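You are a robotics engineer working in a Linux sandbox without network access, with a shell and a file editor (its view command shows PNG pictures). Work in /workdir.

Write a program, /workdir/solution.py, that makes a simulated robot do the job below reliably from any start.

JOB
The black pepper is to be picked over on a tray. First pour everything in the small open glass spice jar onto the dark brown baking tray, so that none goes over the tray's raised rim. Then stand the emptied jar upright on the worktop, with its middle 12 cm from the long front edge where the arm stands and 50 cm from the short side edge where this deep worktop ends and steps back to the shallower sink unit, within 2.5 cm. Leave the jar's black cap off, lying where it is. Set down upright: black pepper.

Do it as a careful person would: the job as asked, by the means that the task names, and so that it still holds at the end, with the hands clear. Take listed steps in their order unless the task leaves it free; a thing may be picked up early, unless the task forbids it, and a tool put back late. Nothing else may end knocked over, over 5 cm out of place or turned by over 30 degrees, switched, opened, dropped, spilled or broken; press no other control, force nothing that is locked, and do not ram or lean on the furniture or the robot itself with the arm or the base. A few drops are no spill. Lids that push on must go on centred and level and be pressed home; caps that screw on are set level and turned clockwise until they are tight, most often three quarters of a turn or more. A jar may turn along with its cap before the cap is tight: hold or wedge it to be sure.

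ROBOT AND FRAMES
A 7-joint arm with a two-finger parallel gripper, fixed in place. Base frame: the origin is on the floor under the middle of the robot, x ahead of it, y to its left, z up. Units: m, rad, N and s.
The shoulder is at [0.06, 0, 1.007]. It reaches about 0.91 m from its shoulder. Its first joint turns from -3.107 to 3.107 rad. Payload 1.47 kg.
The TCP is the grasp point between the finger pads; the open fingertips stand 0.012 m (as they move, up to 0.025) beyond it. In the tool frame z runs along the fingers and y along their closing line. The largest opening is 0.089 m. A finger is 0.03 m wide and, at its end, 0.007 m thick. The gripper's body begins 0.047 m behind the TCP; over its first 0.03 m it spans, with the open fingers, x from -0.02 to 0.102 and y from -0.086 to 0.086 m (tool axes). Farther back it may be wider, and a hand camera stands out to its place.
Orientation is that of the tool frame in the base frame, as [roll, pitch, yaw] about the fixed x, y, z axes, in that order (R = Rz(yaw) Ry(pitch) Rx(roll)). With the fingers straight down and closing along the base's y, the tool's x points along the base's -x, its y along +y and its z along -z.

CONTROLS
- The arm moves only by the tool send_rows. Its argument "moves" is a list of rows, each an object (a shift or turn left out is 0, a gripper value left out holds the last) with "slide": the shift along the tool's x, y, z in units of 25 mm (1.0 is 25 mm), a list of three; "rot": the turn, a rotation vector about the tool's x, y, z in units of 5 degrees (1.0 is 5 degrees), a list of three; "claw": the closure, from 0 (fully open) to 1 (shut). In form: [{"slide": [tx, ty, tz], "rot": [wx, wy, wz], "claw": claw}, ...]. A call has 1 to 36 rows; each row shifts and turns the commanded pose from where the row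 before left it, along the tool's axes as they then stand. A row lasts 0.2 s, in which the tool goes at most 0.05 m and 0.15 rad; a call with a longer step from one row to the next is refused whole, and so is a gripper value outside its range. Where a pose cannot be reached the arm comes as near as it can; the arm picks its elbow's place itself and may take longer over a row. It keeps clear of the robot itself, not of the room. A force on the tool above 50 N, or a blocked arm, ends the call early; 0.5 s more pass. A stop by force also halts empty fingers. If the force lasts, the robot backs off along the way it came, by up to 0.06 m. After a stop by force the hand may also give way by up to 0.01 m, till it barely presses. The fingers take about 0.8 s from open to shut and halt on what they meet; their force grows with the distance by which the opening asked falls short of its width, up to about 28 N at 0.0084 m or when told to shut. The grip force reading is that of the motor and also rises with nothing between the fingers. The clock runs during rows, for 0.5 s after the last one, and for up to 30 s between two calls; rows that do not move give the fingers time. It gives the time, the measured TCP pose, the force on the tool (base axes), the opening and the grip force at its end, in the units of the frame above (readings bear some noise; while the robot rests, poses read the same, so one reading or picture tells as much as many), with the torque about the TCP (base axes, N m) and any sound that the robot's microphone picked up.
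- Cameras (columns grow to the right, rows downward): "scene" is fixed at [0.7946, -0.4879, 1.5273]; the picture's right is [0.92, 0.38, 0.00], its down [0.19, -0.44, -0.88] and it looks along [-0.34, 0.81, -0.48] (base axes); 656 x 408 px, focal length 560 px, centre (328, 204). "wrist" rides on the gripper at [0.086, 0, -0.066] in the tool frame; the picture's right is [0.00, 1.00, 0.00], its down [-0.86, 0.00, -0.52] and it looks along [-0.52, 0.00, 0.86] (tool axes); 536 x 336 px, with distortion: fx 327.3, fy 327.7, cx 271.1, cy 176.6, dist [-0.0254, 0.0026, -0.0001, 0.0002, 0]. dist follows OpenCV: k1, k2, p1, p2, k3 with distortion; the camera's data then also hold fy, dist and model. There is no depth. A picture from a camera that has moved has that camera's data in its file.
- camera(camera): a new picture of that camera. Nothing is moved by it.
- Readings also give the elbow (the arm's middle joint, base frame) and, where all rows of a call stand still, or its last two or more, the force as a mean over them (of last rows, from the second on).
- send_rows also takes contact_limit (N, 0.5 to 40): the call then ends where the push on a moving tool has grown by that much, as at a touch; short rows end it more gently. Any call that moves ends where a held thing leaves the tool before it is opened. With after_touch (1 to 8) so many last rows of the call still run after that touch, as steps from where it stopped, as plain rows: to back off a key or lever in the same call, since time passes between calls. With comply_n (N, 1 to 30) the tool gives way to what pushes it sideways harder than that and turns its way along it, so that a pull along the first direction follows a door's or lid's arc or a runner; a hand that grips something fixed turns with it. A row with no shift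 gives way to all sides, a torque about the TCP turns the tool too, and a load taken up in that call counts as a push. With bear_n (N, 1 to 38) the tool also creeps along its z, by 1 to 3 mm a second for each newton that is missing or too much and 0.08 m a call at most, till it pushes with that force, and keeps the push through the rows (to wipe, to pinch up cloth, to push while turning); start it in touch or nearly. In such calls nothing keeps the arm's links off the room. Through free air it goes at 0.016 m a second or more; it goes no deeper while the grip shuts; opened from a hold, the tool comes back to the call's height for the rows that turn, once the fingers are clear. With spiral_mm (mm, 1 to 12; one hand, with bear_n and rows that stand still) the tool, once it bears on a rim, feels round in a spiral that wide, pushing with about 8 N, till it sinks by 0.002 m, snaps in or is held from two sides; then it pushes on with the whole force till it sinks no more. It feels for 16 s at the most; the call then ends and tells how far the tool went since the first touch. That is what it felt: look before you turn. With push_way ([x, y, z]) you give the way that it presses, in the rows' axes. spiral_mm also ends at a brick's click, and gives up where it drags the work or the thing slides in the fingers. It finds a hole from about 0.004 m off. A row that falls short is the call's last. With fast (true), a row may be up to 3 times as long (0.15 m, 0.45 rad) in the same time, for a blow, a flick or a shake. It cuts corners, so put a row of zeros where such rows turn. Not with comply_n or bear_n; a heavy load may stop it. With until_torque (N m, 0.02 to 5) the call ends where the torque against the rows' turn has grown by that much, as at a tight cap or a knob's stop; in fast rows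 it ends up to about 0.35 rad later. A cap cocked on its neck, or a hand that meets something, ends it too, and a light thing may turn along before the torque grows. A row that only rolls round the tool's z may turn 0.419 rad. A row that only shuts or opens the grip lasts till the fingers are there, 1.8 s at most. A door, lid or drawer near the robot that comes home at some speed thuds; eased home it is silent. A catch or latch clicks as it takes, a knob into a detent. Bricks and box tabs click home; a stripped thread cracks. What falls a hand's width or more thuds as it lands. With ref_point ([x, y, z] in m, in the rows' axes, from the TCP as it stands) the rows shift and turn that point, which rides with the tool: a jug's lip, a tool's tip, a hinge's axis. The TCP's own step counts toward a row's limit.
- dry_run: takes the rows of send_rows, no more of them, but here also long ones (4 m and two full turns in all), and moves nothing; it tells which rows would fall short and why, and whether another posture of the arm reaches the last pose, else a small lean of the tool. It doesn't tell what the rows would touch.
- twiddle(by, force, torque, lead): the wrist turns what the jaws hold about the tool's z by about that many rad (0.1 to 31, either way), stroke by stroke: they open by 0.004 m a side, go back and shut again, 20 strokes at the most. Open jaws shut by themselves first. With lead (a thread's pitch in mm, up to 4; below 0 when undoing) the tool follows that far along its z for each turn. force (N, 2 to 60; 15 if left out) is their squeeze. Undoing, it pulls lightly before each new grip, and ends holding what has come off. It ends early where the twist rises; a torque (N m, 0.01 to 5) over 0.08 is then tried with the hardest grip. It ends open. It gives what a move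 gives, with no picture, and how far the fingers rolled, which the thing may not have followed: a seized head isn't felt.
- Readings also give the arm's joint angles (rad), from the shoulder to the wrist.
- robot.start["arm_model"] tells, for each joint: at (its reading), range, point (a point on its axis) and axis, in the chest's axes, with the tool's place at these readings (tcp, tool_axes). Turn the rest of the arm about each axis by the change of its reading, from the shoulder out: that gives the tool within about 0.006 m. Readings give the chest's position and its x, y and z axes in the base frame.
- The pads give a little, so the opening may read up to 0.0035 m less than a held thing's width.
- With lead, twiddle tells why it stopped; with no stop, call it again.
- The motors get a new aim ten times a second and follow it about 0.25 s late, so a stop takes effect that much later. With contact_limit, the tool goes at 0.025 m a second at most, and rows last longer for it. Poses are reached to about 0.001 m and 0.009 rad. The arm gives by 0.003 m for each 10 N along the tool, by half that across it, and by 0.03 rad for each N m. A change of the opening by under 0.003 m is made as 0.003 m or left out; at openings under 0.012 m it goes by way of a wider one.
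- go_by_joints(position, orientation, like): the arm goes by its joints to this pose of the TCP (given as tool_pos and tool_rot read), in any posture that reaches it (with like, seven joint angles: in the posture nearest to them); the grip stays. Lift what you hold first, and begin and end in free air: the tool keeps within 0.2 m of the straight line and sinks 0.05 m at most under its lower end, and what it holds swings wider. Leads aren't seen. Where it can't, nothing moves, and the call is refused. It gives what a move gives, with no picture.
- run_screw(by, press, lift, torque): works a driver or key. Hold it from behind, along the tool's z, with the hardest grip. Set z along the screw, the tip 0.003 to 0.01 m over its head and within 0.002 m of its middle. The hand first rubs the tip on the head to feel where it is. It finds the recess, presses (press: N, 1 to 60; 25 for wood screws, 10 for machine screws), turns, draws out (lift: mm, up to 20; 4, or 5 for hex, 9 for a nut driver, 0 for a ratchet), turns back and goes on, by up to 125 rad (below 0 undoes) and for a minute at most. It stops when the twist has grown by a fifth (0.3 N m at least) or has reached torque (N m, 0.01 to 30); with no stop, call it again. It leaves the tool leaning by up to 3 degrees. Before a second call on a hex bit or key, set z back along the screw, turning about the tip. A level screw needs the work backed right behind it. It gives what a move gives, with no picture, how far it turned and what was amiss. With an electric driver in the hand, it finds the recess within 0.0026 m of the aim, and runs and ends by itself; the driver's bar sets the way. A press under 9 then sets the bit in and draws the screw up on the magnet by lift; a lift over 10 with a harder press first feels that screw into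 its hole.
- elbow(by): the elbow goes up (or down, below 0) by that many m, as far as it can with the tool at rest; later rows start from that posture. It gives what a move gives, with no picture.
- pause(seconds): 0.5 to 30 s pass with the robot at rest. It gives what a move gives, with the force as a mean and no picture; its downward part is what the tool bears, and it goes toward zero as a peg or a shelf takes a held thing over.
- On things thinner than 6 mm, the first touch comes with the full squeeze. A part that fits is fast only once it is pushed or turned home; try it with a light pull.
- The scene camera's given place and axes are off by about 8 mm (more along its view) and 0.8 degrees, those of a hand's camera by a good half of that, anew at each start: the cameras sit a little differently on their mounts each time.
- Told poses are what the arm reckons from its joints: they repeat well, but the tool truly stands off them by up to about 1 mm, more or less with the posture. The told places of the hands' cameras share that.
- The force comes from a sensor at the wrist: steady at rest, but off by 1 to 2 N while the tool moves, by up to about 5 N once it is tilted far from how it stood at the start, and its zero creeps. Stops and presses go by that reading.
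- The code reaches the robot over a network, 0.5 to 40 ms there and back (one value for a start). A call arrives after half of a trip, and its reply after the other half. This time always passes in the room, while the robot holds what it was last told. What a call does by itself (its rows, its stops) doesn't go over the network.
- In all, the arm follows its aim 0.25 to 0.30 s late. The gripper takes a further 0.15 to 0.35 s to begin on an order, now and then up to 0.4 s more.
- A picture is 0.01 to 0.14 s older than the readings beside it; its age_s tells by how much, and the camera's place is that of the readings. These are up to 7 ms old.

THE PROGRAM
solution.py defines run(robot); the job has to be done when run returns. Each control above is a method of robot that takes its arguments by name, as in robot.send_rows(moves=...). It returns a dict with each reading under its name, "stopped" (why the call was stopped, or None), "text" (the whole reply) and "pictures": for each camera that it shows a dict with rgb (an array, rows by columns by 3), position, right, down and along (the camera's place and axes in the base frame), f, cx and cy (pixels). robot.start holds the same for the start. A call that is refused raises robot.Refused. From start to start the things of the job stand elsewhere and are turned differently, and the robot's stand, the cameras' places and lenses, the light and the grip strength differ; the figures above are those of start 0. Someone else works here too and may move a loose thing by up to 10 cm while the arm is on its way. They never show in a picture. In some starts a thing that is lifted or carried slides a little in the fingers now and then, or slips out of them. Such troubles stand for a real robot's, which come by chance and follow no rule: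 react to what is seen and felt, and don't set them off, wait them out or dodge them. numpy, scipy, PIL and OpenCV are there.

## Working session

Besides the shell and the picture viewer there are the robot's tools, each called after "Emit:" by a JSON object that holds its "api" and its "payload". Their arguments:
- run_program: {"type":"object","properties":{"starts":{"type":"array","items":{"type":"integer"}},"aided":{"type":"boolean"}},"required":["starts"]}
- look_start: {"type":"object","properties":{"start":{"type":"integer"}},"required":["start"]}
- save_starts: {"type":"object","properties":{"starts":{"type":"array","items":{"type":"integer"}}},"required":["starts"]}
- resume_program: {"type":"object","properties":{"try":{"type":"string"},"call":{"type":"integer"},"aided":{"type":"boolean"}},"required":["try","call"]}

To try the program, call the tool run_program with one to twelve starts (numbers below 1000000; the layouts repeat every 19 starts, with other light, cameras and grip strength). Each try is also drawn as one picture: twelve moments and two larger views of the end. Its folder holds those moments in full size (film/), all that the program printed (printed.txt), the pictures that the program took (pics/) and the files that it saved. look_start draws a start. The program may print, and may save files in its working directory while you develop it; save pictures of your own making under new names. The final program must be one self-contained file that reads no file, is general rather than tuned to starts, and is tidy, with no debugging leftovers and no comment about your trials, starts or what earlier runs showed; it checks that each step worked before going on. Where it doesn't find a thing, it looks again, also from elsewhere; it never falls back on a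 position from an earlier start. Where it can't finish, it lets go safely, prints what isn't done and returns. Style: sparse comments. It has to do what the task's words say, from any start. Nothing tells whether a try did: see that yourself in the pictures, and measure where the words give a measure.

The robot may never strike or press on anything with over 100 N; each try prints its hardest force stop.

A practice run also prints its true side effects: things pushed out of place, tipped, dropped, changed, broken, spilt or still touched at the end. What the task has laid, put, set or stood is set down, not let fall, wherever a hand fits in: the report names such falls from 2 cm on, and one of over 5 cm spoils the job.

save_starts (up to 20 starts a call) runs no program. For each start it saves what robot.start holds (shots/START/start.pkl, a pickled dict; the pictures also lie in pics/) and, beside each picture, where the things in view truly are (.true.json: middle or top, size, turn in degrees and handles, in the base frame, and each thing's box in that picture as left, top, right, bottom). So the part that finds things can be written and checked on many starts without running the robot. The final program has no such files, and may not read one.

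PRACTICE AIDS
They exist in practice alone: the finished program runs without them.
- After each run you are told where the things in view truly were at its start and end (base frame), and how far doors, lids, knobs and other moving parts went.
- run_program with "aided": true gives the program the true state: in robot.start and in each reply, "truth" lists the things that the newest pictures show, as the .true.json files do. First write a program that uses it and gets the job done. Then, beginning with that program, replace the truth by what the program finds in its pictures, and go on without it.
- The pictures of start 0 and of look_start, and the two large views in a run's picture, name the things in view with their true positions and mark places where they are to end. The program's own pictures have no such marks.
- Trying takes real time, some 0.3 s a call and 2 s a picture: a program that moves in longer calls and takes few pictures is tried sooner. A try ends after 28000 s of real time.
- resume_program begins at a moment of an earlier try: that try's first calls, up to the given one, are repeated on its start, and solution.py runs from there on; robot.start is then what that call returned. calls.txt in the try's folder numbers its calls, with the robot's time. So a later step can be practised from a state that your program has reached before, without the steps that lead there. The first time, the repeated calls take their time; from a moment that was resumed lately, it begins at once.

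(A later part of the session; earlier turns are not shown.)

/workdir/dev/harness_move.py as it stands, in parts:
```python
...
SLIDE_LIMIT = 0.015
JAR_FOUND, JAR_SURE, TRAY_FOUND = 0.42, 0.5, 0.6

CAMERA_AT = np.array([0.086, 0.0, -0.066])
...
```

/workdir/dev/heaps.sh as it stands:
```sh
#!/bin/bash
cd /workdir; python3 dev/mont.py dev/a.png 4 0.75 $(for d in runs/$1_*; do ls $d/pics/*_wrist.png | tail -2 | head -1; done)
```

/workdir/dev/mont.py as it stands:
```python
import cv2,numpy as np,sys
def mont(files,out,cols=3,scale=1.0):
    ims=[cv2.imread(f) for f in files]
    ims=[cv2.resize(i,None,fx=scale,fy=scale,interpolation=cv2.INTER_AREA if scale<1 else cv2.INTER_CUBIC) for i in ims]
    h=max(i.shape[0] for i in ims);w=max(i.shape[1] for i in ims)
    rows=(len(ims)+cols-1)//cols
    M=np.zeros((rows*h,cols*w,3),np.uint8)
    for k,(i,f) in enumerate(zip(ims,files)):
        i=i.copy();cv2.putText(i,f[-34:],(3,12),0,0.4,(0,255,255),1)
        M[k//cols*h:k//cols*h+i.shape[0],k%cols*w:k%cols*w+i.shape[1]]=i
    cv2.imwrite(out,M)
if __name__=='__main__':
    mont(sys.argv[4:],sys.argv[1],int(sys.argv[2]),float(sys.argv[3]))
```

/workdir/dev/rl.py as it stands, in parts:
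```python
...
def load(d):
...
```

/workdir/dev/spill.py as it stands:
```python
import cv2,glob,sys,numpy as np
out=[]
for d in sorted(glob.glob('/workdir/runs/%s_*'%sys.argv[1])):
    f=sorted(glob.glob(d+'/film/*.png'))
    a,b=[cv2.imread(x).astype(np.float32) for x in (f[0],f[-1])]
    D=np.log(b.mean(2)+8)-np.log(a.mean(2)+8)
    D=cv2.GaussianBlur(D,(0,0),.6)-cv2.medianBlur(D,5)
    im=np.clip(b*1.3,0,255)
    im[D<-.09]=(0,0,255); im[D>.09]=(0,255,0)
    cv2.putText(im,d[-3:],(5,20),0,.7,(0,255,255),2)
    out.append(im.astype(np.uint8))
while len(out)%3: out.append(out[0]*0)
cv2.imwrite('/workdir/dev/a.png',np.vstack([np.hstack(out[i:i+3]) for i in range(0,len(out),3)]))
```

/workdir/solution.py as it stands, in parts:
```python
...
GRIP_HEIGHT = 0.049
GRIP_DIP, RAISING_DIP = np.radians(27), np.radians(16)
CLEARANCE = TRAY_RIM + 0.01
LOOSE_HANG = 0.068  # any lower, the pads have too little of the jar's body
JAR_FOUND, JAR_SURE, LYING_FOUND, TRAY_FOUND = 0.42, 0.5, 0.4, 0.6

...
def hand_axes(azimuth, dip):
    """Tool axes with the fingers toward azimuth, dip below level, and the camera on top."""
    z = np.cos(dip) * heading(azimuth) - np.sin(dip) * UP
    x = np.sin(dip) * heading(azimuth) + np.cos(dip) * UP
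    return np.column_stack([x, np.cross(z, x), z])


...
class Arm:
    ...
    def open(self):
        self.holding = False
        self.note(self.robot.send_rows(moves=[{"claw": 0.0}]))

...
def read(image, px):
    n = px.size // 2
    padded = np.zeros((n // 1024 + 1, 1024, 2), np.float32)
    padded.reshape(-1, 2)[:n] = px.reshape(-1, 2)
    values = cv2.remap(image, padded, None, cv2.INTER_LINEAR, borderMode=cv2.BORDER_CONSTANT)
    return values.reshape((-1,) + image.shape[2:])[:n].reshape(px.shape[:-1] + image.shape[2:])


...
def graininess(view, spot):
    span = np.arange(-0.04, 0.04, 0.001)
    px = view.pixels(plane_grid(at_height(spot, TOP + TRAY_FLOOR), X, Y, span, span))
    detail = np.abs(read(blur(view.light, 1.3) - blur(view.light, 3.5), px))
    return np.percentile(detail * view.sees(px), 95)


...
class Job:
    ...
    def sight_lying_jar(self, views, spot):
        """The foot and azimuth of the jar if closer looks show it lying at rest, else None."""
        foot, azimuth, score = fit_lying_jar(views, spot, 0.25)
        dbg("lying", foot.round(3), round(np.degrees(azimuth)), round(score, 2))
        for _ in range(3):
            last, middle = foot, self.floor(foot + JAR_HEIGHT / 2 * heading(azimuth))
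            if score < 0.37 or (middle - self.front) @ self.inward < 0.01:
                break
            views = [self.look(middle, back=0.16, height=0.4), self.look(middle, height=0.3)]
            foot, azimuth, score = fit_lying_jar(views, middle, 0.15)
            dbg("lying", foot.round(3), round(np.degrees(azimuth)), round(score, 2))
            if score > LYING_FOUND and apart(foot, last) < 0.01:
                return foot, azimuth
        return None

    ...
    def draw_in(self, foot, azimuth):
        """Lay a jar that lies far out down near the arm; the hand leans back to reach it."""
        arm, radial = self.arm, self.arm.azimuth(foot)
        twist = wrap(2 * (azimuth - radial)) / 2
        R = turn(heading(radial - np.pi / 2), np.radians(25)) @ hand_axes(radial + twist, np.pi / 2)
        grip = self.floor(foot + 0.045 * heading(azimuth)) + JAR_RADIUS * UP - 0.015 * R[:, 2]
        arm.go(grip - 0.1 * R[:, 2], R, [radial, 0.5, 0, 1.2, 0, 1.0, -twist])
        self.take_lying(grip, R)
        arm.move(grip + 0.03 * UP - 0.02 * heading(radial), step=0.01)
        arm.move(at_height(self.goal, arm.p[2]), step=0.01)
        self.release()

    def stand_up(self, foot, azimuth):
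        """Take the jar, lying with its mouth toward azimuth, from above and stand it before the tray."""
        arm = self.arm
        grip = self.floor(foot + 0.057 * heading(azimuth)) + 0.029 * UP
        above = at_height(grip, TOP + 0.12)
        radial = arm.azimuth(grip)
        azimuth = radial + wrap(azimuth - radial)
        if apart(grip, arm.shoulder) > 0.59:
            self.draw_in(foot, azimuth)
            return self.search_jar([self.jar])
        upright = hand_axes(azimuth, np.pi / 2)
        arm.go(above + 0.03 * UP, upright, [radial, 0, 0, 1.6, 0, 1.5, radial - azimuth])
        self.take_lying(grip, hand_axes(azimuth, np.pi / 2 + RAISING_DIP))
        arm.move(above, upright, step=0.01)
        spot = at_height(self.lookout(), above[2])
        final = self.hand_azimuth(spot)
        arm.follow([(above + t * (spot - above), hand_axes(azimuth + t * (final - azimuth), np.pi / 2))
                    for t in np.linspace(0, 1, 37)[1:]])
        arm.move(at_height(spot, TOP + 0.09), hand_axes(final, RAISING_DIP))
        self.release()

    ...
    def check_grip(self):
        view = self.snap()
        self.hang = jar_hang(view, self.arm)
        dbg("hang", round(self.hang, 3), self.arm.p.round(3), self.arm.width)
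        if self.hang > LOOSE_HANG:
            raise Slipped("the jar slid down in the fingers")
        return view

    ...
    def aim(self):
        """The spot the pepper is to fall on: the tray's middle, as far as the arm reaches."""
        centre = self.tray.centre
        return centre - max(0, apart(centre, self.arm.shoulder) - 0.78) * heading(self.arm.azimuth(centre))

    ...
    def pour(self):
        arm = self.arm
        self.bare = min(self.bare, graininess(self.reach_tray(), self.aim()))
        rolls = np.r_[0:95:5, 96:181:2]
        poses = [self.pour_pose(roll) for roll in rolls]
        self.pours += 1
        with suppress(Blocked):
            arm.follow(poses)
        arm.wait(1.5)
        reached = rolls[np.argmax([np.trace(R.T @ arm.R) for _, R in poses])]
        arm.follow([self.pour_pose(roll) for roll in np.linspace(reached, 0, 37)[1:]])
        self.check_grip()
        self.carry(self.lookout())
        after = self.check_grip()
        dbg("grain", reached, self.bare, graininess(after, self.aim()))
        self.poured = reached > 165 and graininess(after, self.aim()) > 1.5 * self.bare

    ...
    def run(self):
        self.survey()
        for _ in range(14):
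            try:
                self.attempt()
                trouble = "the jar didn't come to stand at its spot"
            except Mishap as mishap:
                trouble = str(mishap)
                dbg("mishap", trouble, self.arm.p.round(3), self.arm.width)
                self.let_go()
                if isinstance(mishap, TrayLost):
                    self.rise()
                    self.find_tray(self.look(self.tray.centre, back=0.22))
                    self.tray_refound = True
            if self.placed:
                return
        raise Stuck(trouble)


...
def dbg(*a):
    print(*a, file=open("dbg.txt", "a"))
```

View /workdir/runs/028_start1/film.png

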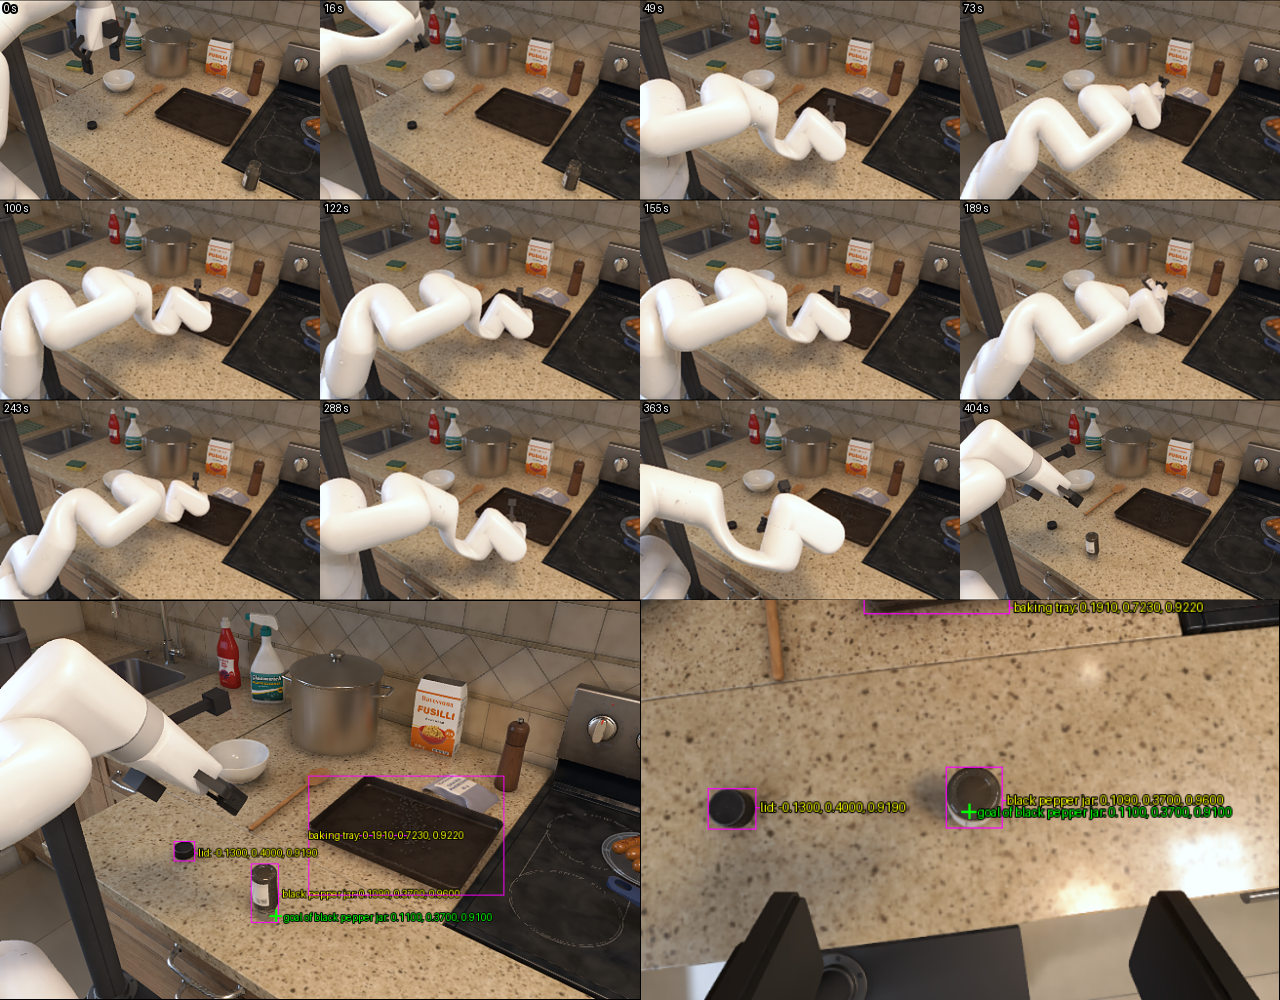

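```bash
cd /workdir; python3 - <<'EOF'
import re
s=open('dev/sol_v10.py').read()
s=s[:s.index("\n\ndef dbg")]
s=s.replace('''                dbg("mishap", trouble, self.arm.p.round(3), self.arm.width)\n''','''                print(f"Setback: {trouble}.")\n''')
s="\n".join(l for l in s.split("\n") if not l.strip().startswith("dbg("))
s=s.replace('''            if score < 0.37 or (middle''','''            if score < LYING_LIKELY or (middle''')
s=s.replace("JAR_FOUND, JAR_SURE, LYING_FOUND, TRAY_FOUND = 0.42, 0.5, 0.4, 0.6","JAR_FOUND, JAR_SURE, TRAY_FOUND = 0.42, 0.5, 0.6\nLYING_LIKELY, LYING_FOUND = 0.37, 0.4")
s=s.replace("GRIP_DIP, RAISING_DIP = np.radians(27), np.radians(16)","GRIP_DIP, RAISING_DIP, FAR_LEAN = np.radians([27, 16, 25])\nRAISING_REACH = 0.59")
s=s.replace("np.radians(25)) @ hand_axes(radial + twist","FAR_LEAN) @ hand_axes(radial + twist").replace("arm.shoulder) > 0.59:","arm.shoulder) > RAISING_REACH:")
s=s.replace('''        after = self.check_grip()
        self.poured = reached > 165 and graininess(after, self.aim()) > 1.5 * self.bare''','''        grain = graininess(self.check_grip(), self.aim())
        self.poured = reached > 165 and grain > 1.5 * self.bare''')
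open('solution.py','w').write(s)
EOF
grep -n "dbg\|open(" solution.py; awk 'length>120{print FILENAME": "FNR}' solution.py; python3 -m pyflakes solution.py 2>&1 | head; python3 - <<'EOF'
import ast,re
s=open('/workdir/solution.py').read();t=ast.parse(s)
names=[n.name for n in ast.walk(t) if isinstance(n,(ast.FunctionDef,ast.ClassDef))]+[n.id for a in t.body if isinstance(a,ast.Assign) for n in ast.walk(a.targets[0]) if isinstance(n,ast.Name)]
print([n for n in names if len(re.findall(r'\b'+n+r'\b',s))<2])
EOF
diff dev/sol_v10.py solution.py | grep '^>' ; tail -c 200 solution.py | cat -A | tail -3; wc -l solution.py; cp solution.py dev/sol_final1.py
```

```text
207:    def open(self):
726:            arm.open()
872:            arm.open()
python3.13: No module named pyflakes
[]
> GRIP_DIP, RAISING_DIP, FAR_LEAN = np.radians([27, 16, 25])
> RAISING_REACH = 0.59
> JAR_FOUND, JAR_SURE, TRAY_FOUND = 0.42, 0.5, 0.6
> LYING_LIKELY, LYING_FOUND = 0.37, 0.4
>             if score < LYING_LIKELY or (middle - self.front) @ self.inward < 0.01:
>         R = turn(heading(radial - np.pi / 2), FAR_LEAN) @ hand_axes(radial + twist, np.pi / 2)
>         if apart(grip, arm.shoulder) > RAISING_REACH:
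>         grain = graininess(self.check_grip(), self.aim())
>         self.poured = reached > 165 and grain > 1.5 * self.bare
>                 print(f"Setback: {trouble}.")
        print("Not done: the pepper wasn't seen poured out on the tray.")$
    if not job.placed:$
        print("Not done: the jar wasn't seen standing at its spot.")$
930 solution.py
```

Emit:
{"api": "run_program", "payload": {"starts": [199,200,201,202,203,204,205,206,207,208,209,210]}}

```text
start 199: the program ran to its end; ended at 142 s after 88 calls; force stops 0; side effects: none; picture: runs/029_start199/film.png
truly, at the start (base frame, m): black pepper jar middle [0.249, 0.318, 0.96], turned 3.0 degrees; baking tray middle [0.478, 0.488, 0.922], turned -129.0 degrees; front ledge top [0.735, -0.113, 0.91], turned -45.0 degrees; oven mode dial middle [0.482, -0.055, 0.818], turned to 0.0 degrees (shut 0.0, open 270.0)
truly, at the end (base frame, m): black pepper jar middle [0.236, 0.358, 0.96], turned -6.0 degrees; baking tray middle [0.478, 0.488, 0.922], turned -129.0 degrees; lid middle [0.085, 0.552, 0.919], turned -45.0 degrees
truly, parts that move: oven mode dial turns from 0 (shut) to 270 (open) degrees: 0 at the start, 0 to 0 on the way, 0 at the end; top pan unit pan drawer slides from 0 (shut) to 475 (open) mm: 0 at the start, 0 to 0 on the way, 0 at the end
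Setback: the jar slid down in the fingers.
Setback: the jar slid down in the fingers.

start 200: the program ran to its end; ended at 111 s after 57 calls; force stops 0; side effects: none; picture: runs/029_start200/film.png
truly, at the start (base frame, m): black pepper jar middle [0.411, 0.367, 0.96], turned -6.0 degrees; baking tray middle [0.584, 0.488, 0.922], turned -45.0 degrees; lid middle [0.191, 0.445, 0.919], turned -45.0 degrees
truly, at the end (base frame, m): black pepper jar middle [0.341, 0.255, 0.96], turned 7.0 degrees; baking tray middle [0.584, 0.488, 0.922], turned -45.0 degrees; lid middle [0.191, 0.445, 0.919], turned -45.0 degrees
truly, parts that move: top pan unit pan drawer slides from 0 (shut) to 475 (open) mm: 0 at the start, 0 to 0 on the way, 0 at the end; middle pan unit pan drawer slides from 0 (shut) to 475 (open) mm: 0 at the start, 0 to 0 on the way, 0 at the end

start 201: the program ran to its end; ended at 106 s after 62 calls; force stops 0; side effects: none; picture: runs/029_start201/film.png
truly, at the start (base frame, m): black pepper jar middle [0.374, -0.368, 0.96], turned 156.0 degrees; baking tray middle [0.523, -0.549, 0.922], turned -135.0 degrees; front ledge top [-0.184, -0.806, 0.91], turned -135.0 degrees
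truly, at the end (base frame, m): black pepper jar middle [0.29, -0.305, 0.96], turned 138.0 degrees; baking tray middle [0.523, -0.549, 0.922], turned -135.0 degrees; front ledge top [-0.184, -0.806, 0.91], turned -135.0 degrees; lid middle [0.481, -0.155, 0.919], turned -135.0 degrees; wooden spoon middle [0.644, -0.389, 0.918], turned -43.0 degrees

start 202: the program ran to its end; ended at 214 s after 131 calls; force stops 0; side effects: none; picture: runs/029_start202/film.png
truly, at the start (base frame, m): black pepper jar middle [0.379, 0.263, 0.96], turned -144.0 degrees; baking tray middle [0.693, 0.449, 0.922], turned -37.0 degrees; front ledge top [0.948, -0.183, 0.91], turned -45.0 degrees; lid middle [0.297, 0.481, 0.919], turned -45.0 degrees
truly, at the end (base frame, m): black pepper jar middle [0.447, 0.286, 0.96], turned 16.0 degrees; baking tray middle [0.693, 0.449, 0.922], turned -37.0 degrees; front ledge top [0.948, -0.183, 0.91], turned -45.0 degrees; lid middle [0.297, 0.481, 0.919], turned -45.0 degrees; top pan unit pan drawer middle [0.48, 0.426, 0.784], slid to 0.0 (shut 0.0, open 0.475)
truly, parts that move: top pan unit pan drawer slides from 0 (shut) to 475 (open) mm: 0 at the start, 0 to 0 on the way, 0 at the end
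Setback: the jar slid down in the fingers.
Setback: the jar slid down in the fingers.
Setback: the jar slid down in the fingers.

start 203: the program ran to its end; ended at 117 s after 48 calls; force stops 0; side effects: none; picture: runs/029_start203/film.png
truly, at the start (base frame, m): black pepper jar middle [0.267, -0.437, 0.96], turned 90.0 degrees; baking tray middle [0.676, -0.184, 0.922], turned -69.0 degrees; front ledge top [0.39, -0.8, 0.91], turned -90.0 degrees; lid middle [0.4, 0.13, 0.919], turned -90.0 degrees
truly, at the end (base frame, m): black pepper jar middle [0.371, -0.109, 0.96], turned 114.0 degrees; baking tray middle [0.676, -0.184, 0.922], turned -69.0 degrees; front ledge top [0.39, -0.8, 0.91], turned -90.0 degrees

start 204: the program ran to its end; ended at 125 s after 61 calls; force stops 0; side effects: none; picture: runs/029_start204/film.png
truly, at the start (base frame, m): black pepper jar middle [0.198, 0.389, 0.96], turned -10.0 degrees; baking tray middle [0.546, 0.504, 0.922], turned -49.0 degrees
truly, at the end (base frame, m): black pepper jar middle [0.236, 0.361, 0.96], turned -15.0 degrees; baking tray middle [0.546, 0.504, 0.922], turned -49.0 degrees; lid middle [0.085, 0.552, 0.919], turned -45.0 degrees
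truly, parts that move: top pan unit pan drawer slides from 0 (shut) to 475 (open) mm: 0 at the start, 0 to 0 on the way, 0 at the end; middle pan unit pan drawer slides from 0 (shut) to 475 (open) mm: 0 at the start, 0 to 0 on the way, 0 at the end

start 205: the program ran to its end; ended at 118 s after 76 calls; force stops 0; side effects: none; picture: runs/029_start205/film.png
truly, at the start (base frame, m): black pepper jar middle [0.396, 0.2, 0.96], turned -68.0 degrees; baking tray middle [0.661, 0.393, 0.922], turned -136.0 degrees; front ledge top [0.912, -0.219, 0.91], turned -45.0 degrees; lid middle [0.261, 0.446, 0.919], turned -45.0 degrees
truly, at the end (base frame, m): black pepper jar middle [0.412, 0.251, 0.96], turned -69.0 degrees; baking tray middle [0.661, 0.393, 0.922], turned -136.0 degrees; front ledge top [0.912, -0.219, 0.91], turned -45.0 degrees; lid middle [0.261, 0.446, 0.919], turned -45.0 degrees; top pan unit pan drawer middle [0.445, 0.39, 0.784], slid to 0.0 (shut 0.0, open 0.475)
truly, parts that move: top pan unit pan drawer slides from 0 (shut) to 475 (open) mm: 0 at the start, 0 to 0 on the way, 0 at the end; oven mode dial turns from 0 (shut) to 270 (open) degrees: 0 at the start, 0 to 0 on the way, 0 at the end; middle pan unit pan drawer slides from 0 (shut) to 475 (open) mm: 0 at the start, 0 to 0 on the way, 0 at the end

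start 206: the program ran to its end; ended at 113 s after 72 calls; force stops 0; side effects: none; picture: runs/029_start206/film.png
truly, at the start (base frame, m): black pepper jar middle [0.665, 0.156, 0.96], turned 144.0 degrees; baking tray middle [0.69, 0.524, 0.922], turned -45.0 degrees; front ledge top [0.948, -0.183, 0.91], turned -45.0 degrees
truly, at the end (base frame, m): black pepper jar middle [0.447, 0.289, 0.96], turned 176.0 degrees; baking tray middle [0.69, 0.524, 0.922], turned -45.0 degrees; front ledge top [0.948, -0.183, 0.91], turned -45.0 degrees; lid middle [0.297, 0.481, 0.919], turned -45.0 degrees; top pan unit pan drawer middle [0.48, 0.426, 0.784], slid to 0.0 (shut 0.0, open 0.475)
truly, parts that move: oven mode dial turns from 0 (shut) to 270 (open) degrees: 0 at the start, 0 to 0 on the way, 0 at the end; top pan unit pan drawer slides from 0 (shut) to 475 (open) mm: 0 at the start, 0 to 0 on the way, 0 at the end

start 207: the program ran to its end; ended at 112 s after 54 calls; force stops 0; side effects: none; picture: runs/029_start207/film.png
truly, at the start (base frame, m): black pepper jar middle [0.416, 0.212, 0.96], turned -2.0 degrees; baking tray middle [0.766, 0.355, 0.922], turned 136.0 degrees; lid middle [0.297, 0.41, 0.919], turned -45.0 degrees
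truly, at the end (base frame, m): black pepper jar middle [0.445, 0.222, 0.96], turned -8.0 degrees; baking tray middle [0.766, 0.355, 0.922], turned 136.0 degrees; lid middle [0.297, 0.41, 0.919], turned -45.0 degrees
truly, parts that move: top pan unit pan drawer slides from 0 (shut) to 475 (open) mm: 0 at the start, 0 to 0 on the way, 0 at the end

start 208: the program ran to its end; ended at 104 s after 47 calls; force stops 0; side effects: none; picture: runs/029_start208/film.png
truly, at the start (base frame, m): black pepper jar middle [0.546, 0.043, 0.96], turned 35.0 degrees; baking tray middle [0.709, 0.414, 0.922], turned -136.0 degrees; front ledge top [0.948, -0.254, 0.91], turned -45.0 degrees
truly, at the end (base frame, m): black pepper jar middle [0.448, 0.215, 0.96], turned 64.0 degrees; baking tray middle [0.709, 0.414, 0.922], turned -136.0 degrees; front ledge top [0.948, -0.254, 0.91], turned -45.0 degrees; lid middle [0.297, 0.41, 0.919], turned -45.0 degrees
truly, parts that move: top pan unit pan drawer slides from 0 (shut) to 475 (open) mm: 0 at the start, 0 to 0 on the way, 0 at the end

start 209: the program ran to its end; ended at 112 s after 54 calls; force stops 0; side effects: none; picture: runs/029_start209/film.png
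truly, at the start (base frame, m): black pepper jar middle [0.655, 0.091, 0.96], turned -33.0 degrees; baking tray middle [0.655, 0.417, 0.922], turned -45.0 degrees; lid middle [0.261, 0.375, 0.919], turned -45.0 degrees
truly, at the end (base frame, m): black pepper jar middle [0.412, 0.179, 0.96], turned 18.0 degrees; baking tray middle [0.655, 0.417, 0.922], turned -45.0 degrees; lid middle [0.261, 0.375, 0.919], turned -45.0 degrees; top pan unit pan drawer middle [0.445, 0.319, 0.784], slid to 0.0 (shut 0.0, open 0.475)
truly, parts that move: top pan unit pan drawer slides from 0 (shut) to 475 (open) mm: 0 at the start, 0 to 0 on the way, 0 at the end; middle pan unit pan drawer slides from 0 (shut) to 475 (open) mm: 0 at the start, 0 to 0 on the way, 0 at the end

start 210: the program ran to its end; ended at 115 s after 63 calls; force stops 0; side effects: none; picture: runs/029_start210/film.png
truly, at the start (base frame, m): black pepper jar middle [0.482, 0.49, 0.96], turned -155.0 degrees; baking tray middle [0.191, 0.726, 0.922], turned -88.0 degrees; front ledge top [0.8, 0.39, 0.91], turned 0.0 degrees
truly, at the end (base frame, m): black pepper jar middle [0.106, 0.369, 0.96], turned -95.0 degrees; baking tray middle [0.191, 0.726, 0.922], turned -88.0 degrees; lid middle [-0.13, 0.4, 0.919], turned 0.0 degrees
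truly, parts that move: top pan unit pan drawer slides from 0 (shut) to 475 (open) mm: 0 at the start, 0 to 0 on the way, 0 at the end
```

```bash
cd /workdir; python3 dev/spill.py 029; cp dev/a.png dev/b.png; bash dev/heaps.sh 029; ls runs/029_start199
```

```text
calls.txt
film
film.png
pics
printed.txt
solution.py
```

View /workdir/dev/a.png

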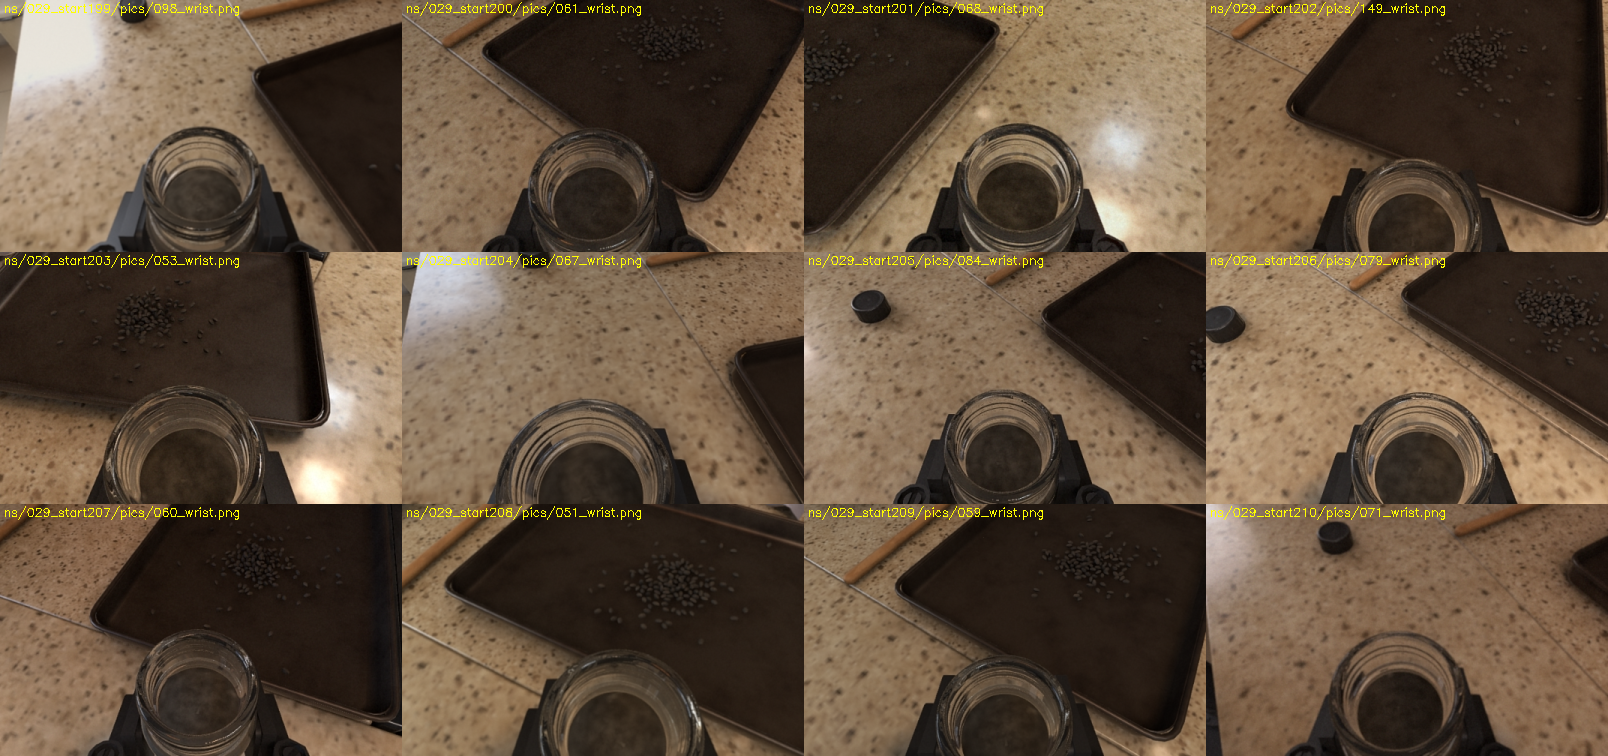

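View /workdir/dev/b.png

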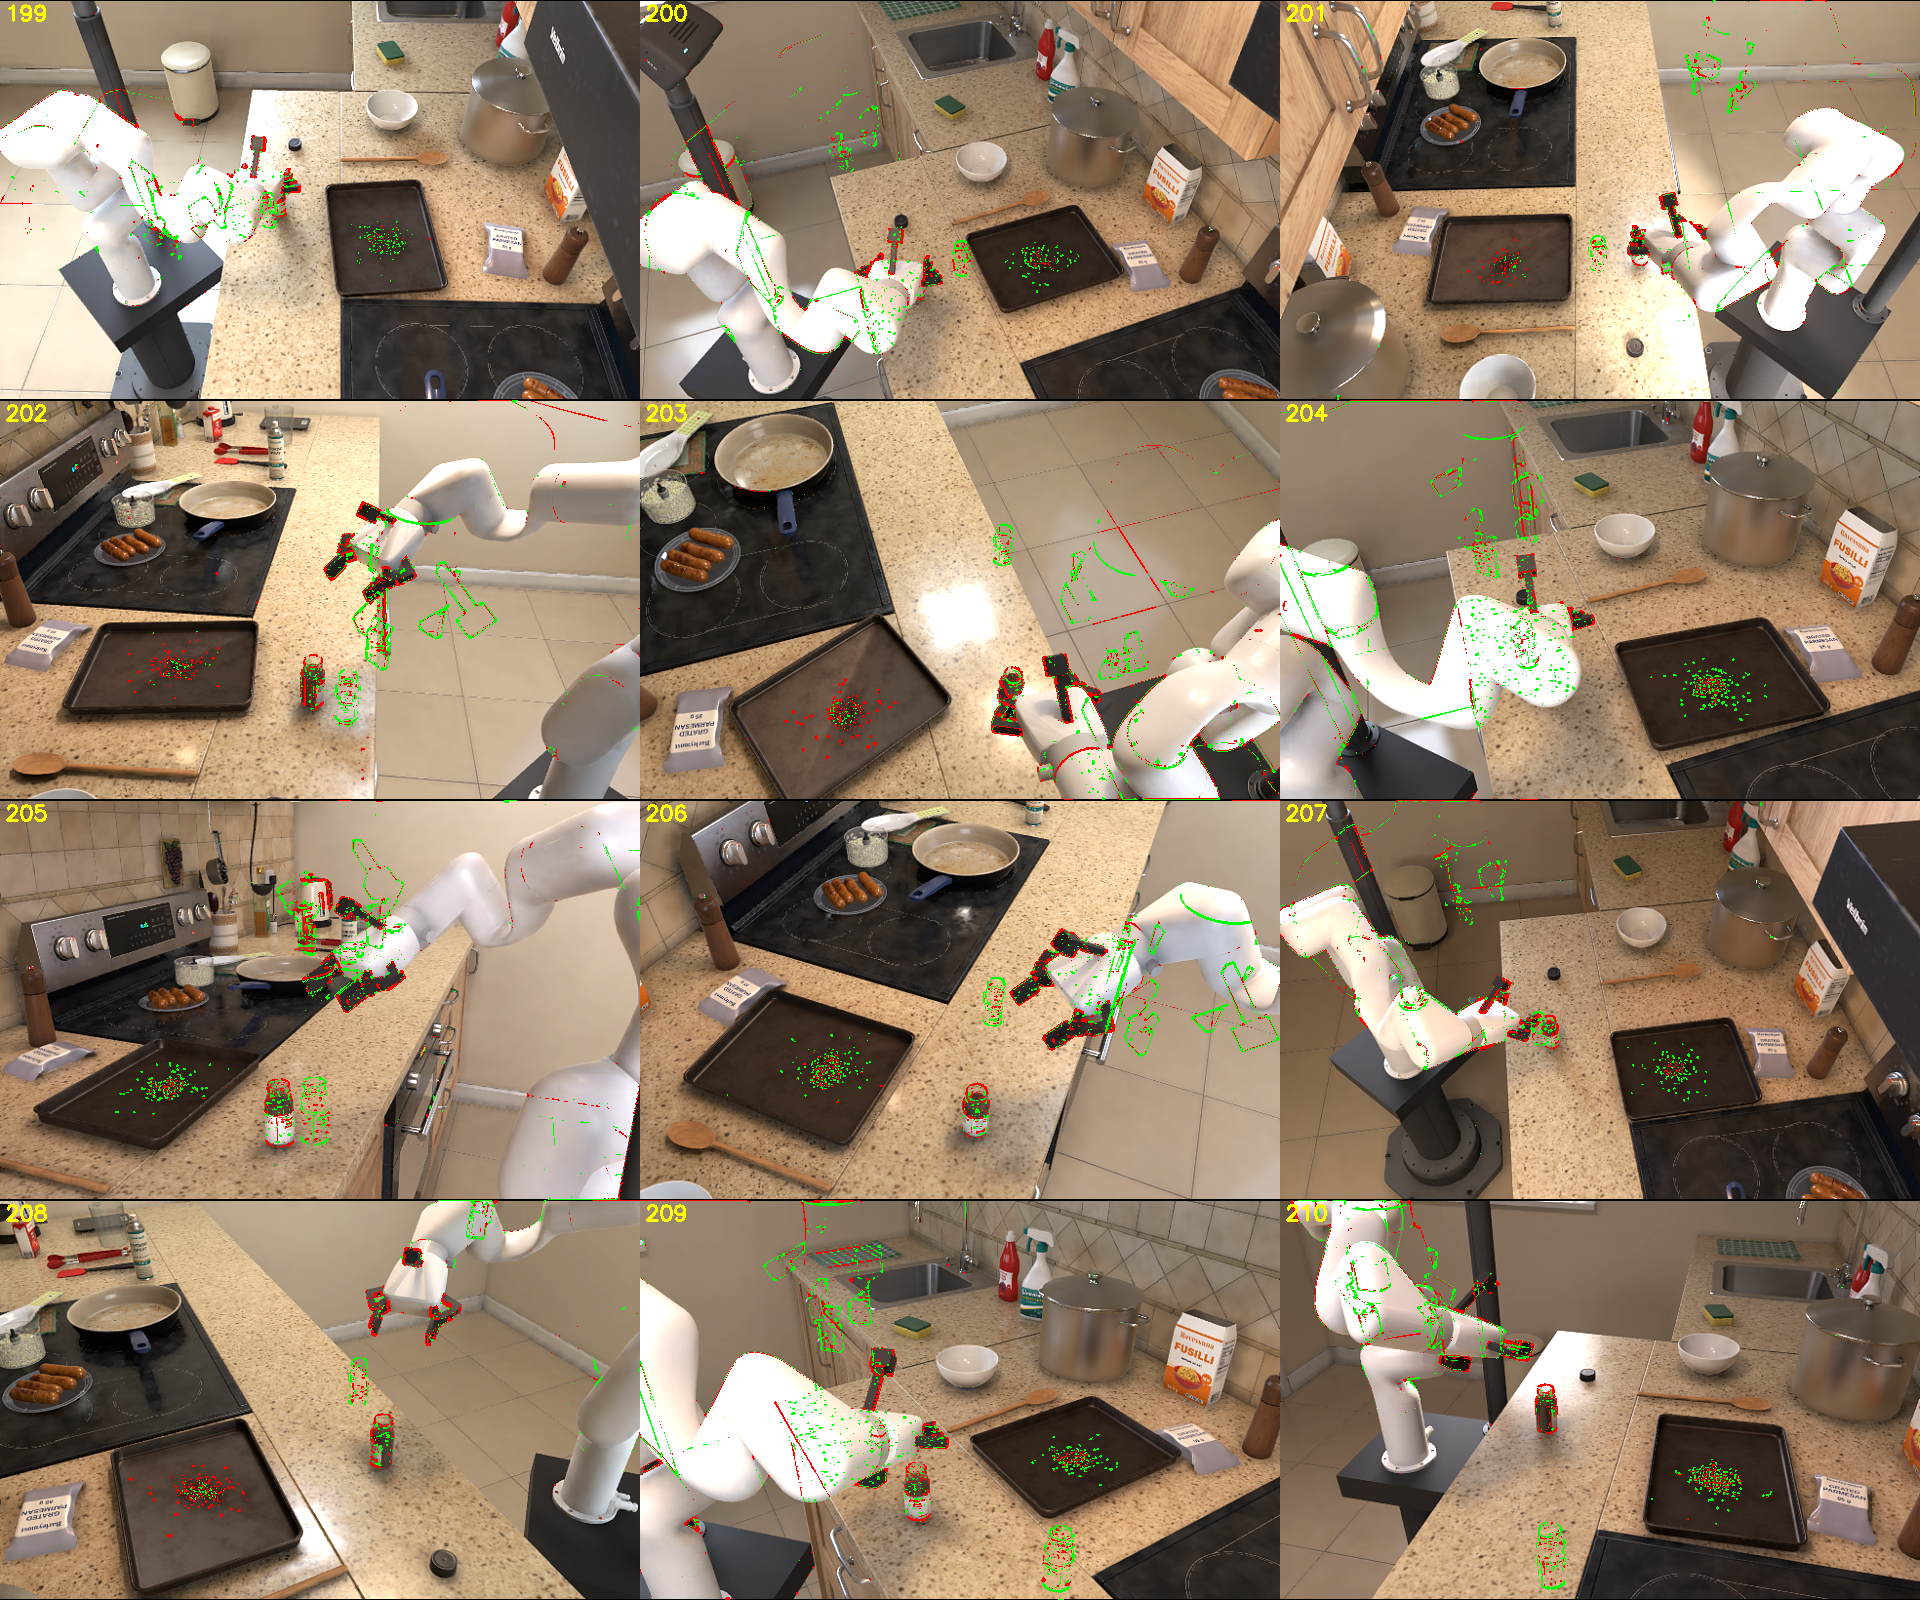

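```bash
cd /workdir; python3 - <<'EOF'
import cv2,glob,numpy as np
f=sorted(glob.glob('runs/029_start202/film/*.png'));print(f)
a,b=[cv2.imread(x) for x in (f[0],f[-1])]
cv2.imwrite('dev/a.png',np.hstack([cv2.resize(x[140:400,180:420],None,fx=3.4,fy=3.4,interpolation=cv2.INTER_CUBIC) for x in (a,b)]))
EOF
```

```text
['runs/029_start202/film/00_0s.png', 'runs/029_start202/film/01_20s.png', 'runs/029_start202/film/02_32s.png', 'runs/029_start202/film/03_51s.png', 'runs/029_start202/film/04_63s.png', 'runs/029_start202/film/05_80s.png', 'runs/029_start202/film/06_91s.png', 'runs/029_start202/film/07_114s.png', 'runs/029_start202/film/08_129s.png', 'runs/029_start202/film/09_163s.png', 'runs/029_start202/film/10_187s.png', 'runs/029_start202/film/11_214s.png']
```

View /workdir/runs/029_start202/film.png

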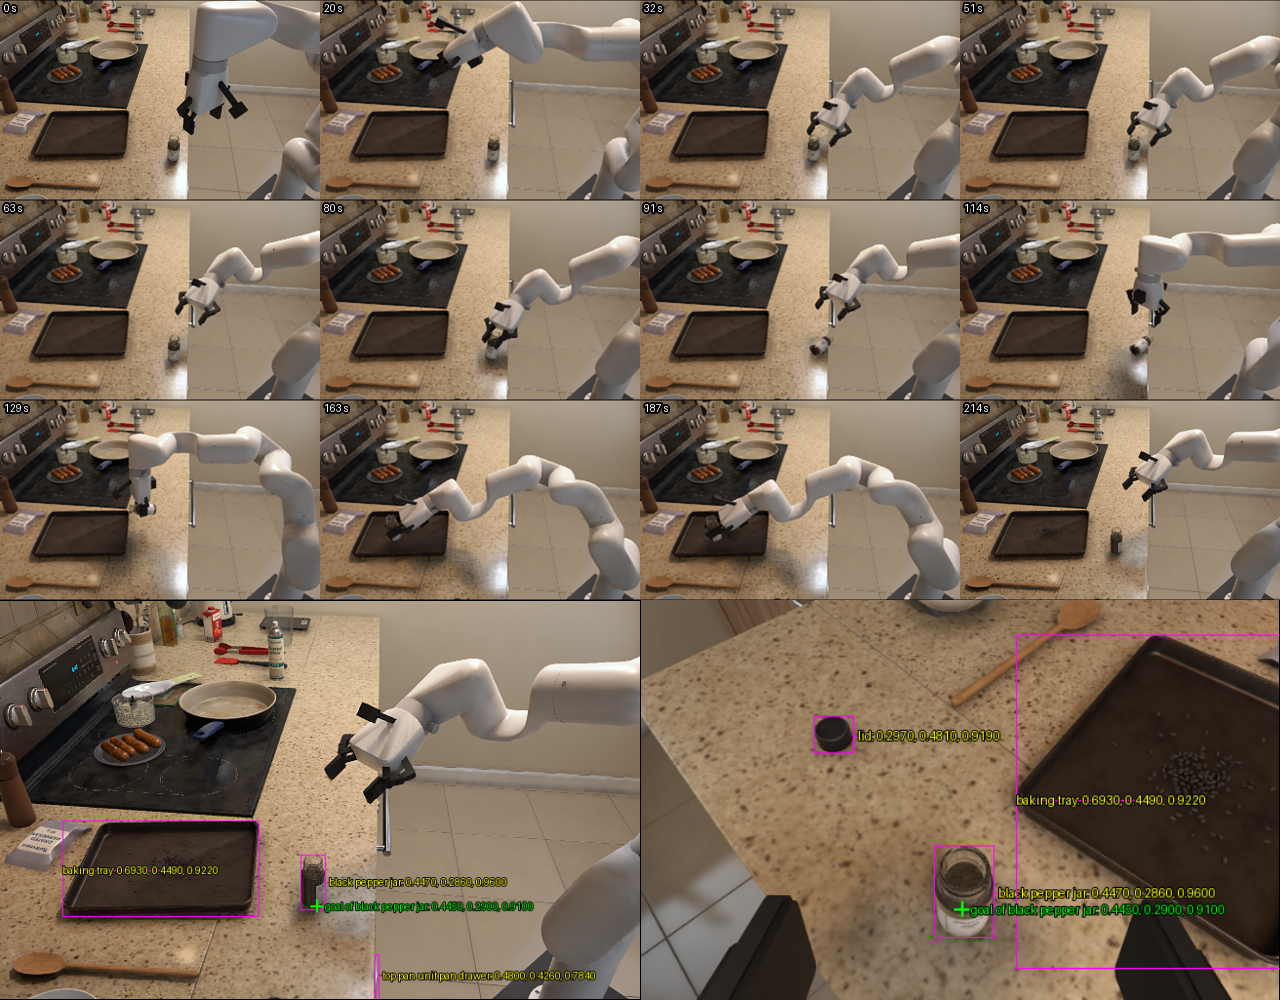

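View /workdir/dev/a.png

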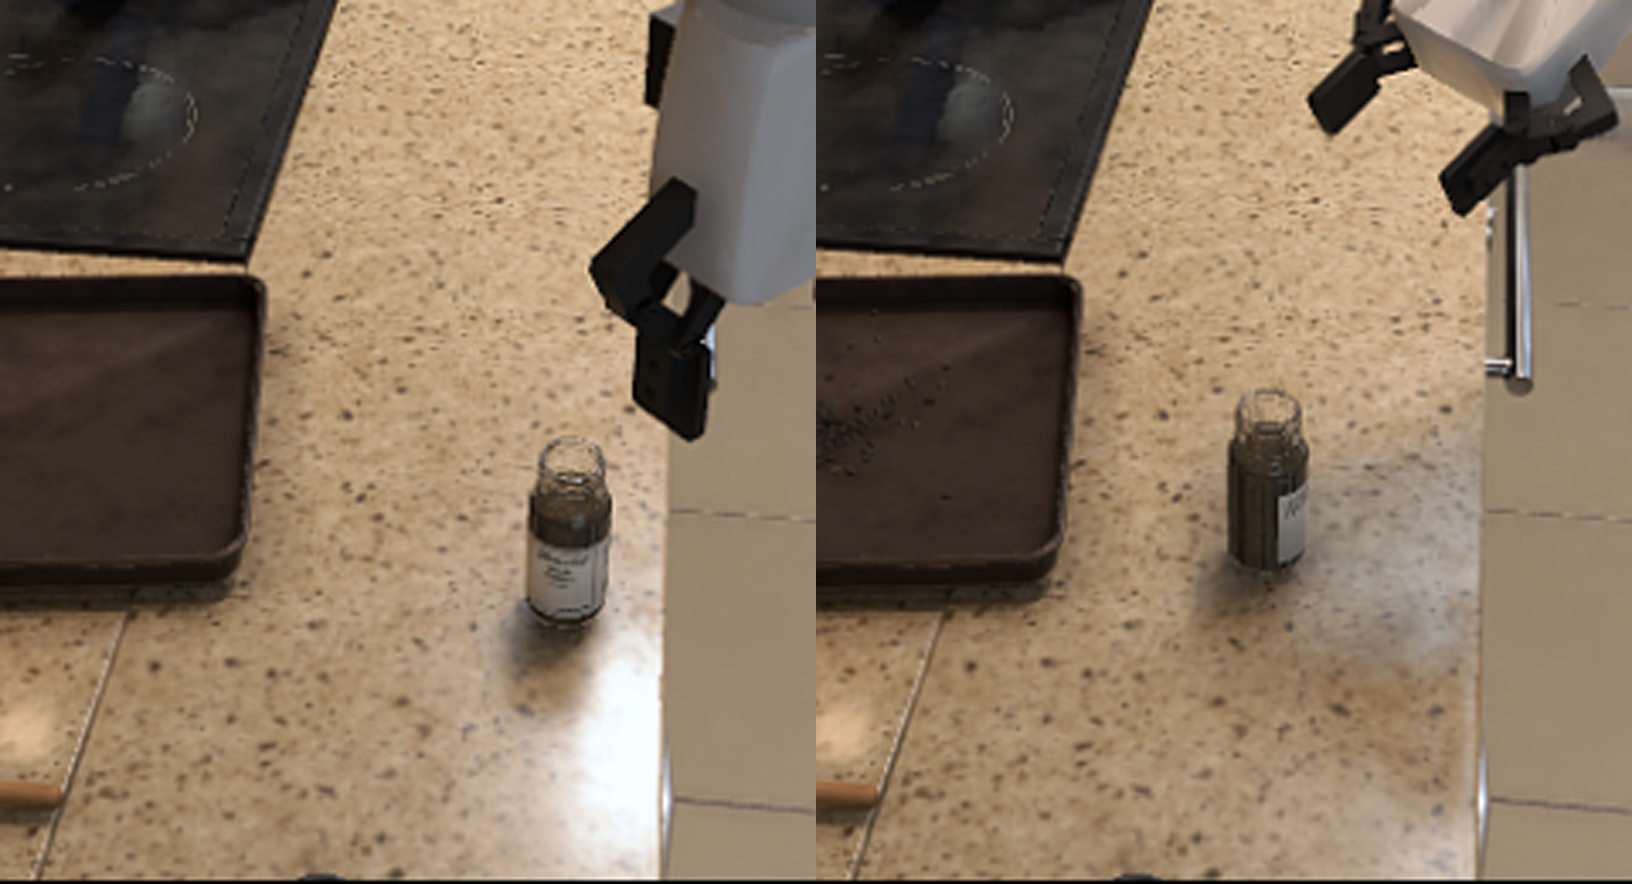

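```bash
cd /workdir; sed -n 20,85p runs/029_start202/calls.txt | tr '\n' ';'; echo; python3 - <<'EOF'
import glob,json
for f in sorted(glob.glob('runs/029_start202/pics/*_wrist.json'))[8:30]:
    d=json.load(open(f));print(f[-14:-11],[round(x,3) for x in d['position']])
EOF
python3 dev/mont.py dev/a.png 4 0.75 $(ls runs/029_start202/pics/*_wrist.png | sed -n 10,29p)
```

```text
20 28.6 s go_by_joints;21 28.7 s camera;22 30.2 s send_rows;23 30.3 s camera;24 31.9 s send_rows;25 31.9 s camera;26 34.5 s send_rows;27 36.6 s send_rows;28 38.6 s send_rows;29 38.6 s camera;30 40.3 s send_rows;31 41.2 s send_rows;32 42.8 s send_rows;33 45.0 s send_rows;34 46.3 s send_rows;35 47.2 s go_by_joints;36 47.2 s camera;37 49.0 s send_rows;38 49.0 s camera;39 50.6 s send_rows;40 50.6 s camera;41 53.2 s send_rows;42 55.3 s send_rows;43 56.7 s send_rows;44 56.7 s camera;45 58.2 s send_rows;46 59.2 s send_rows;47 60.8 s send_rows;48 62.9 s send_rows;49 64.3 s send_rows;50 65.2 s go_by_joints;51 65.2 s camera;52 66.8 s send_rows;53 66.8 s camera;54 68.4 s send_rows;55 68.4 s camera;56 71.0 s send_rows;57 73.3 s send_rows;58 74.6 s send_rows;59 74.6 s camera;60 75.6 s send_rows;61 76.5 s send_rows;62 76.5 s camera;63 77.6 s send_rows;64 77.6 s camera;65 78.8 s send_rows;66 78.8 s camera;67 80.1 s send_rows;68 80.1 s camera;69 81.3 s send_rows;70 81.3 s camera;71 82.4 s send_rows;72 82.4 s camera;73 84.3 s send_rows;74 85.2 s send_rows;75 85.2 s camera;76 86.4 s send_rows;77 88.4 s send_rows;78 90.5 s send_rows;79 91.7 s send_rows;80 92.6 s go_by_joints;81 92.6 s camera;82 93.5 s send_rows;83 96.5 s go_by_joints;84 96.5 s camera;85 97.6 s go_by_joints;
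018 [0.137, 0.632, 1.392]
021 [0.486, 0.389, 1.391]
025 [0.415, 0.106, 1.249]
027 [0.403, 0.16, 1.133]
030 [0.394, 0.201, 1.089]
035 [0.384, 0.244, 1.101]
043 [0.415, 0.104, 1.25]
045 [0.402, 0.158, 1.131]
048 [0.393, 0.2, 1.09]
053 [0.383, 0.243, 1.101]
061 [0.415, 0.103, 1.249]
063 [0.402, 0.159, 1.133]
066 [0.392, 0.201, 1.089]
071 [0.384, 0.244, 1.101]
074 [0.385, 0.244, 1.105]
076 [0.385, 0.243, 1.105]
078 [0.387, 0.244, 1.105]
081 [0.39, 0.244, 1.105]
083 [0.391, 0.243, 1.105]
085 [0.391, 0.244, 1.105]
089 [0.39, 0.243, 1.112]
096 [0.419, 0.103, 1.249]
```

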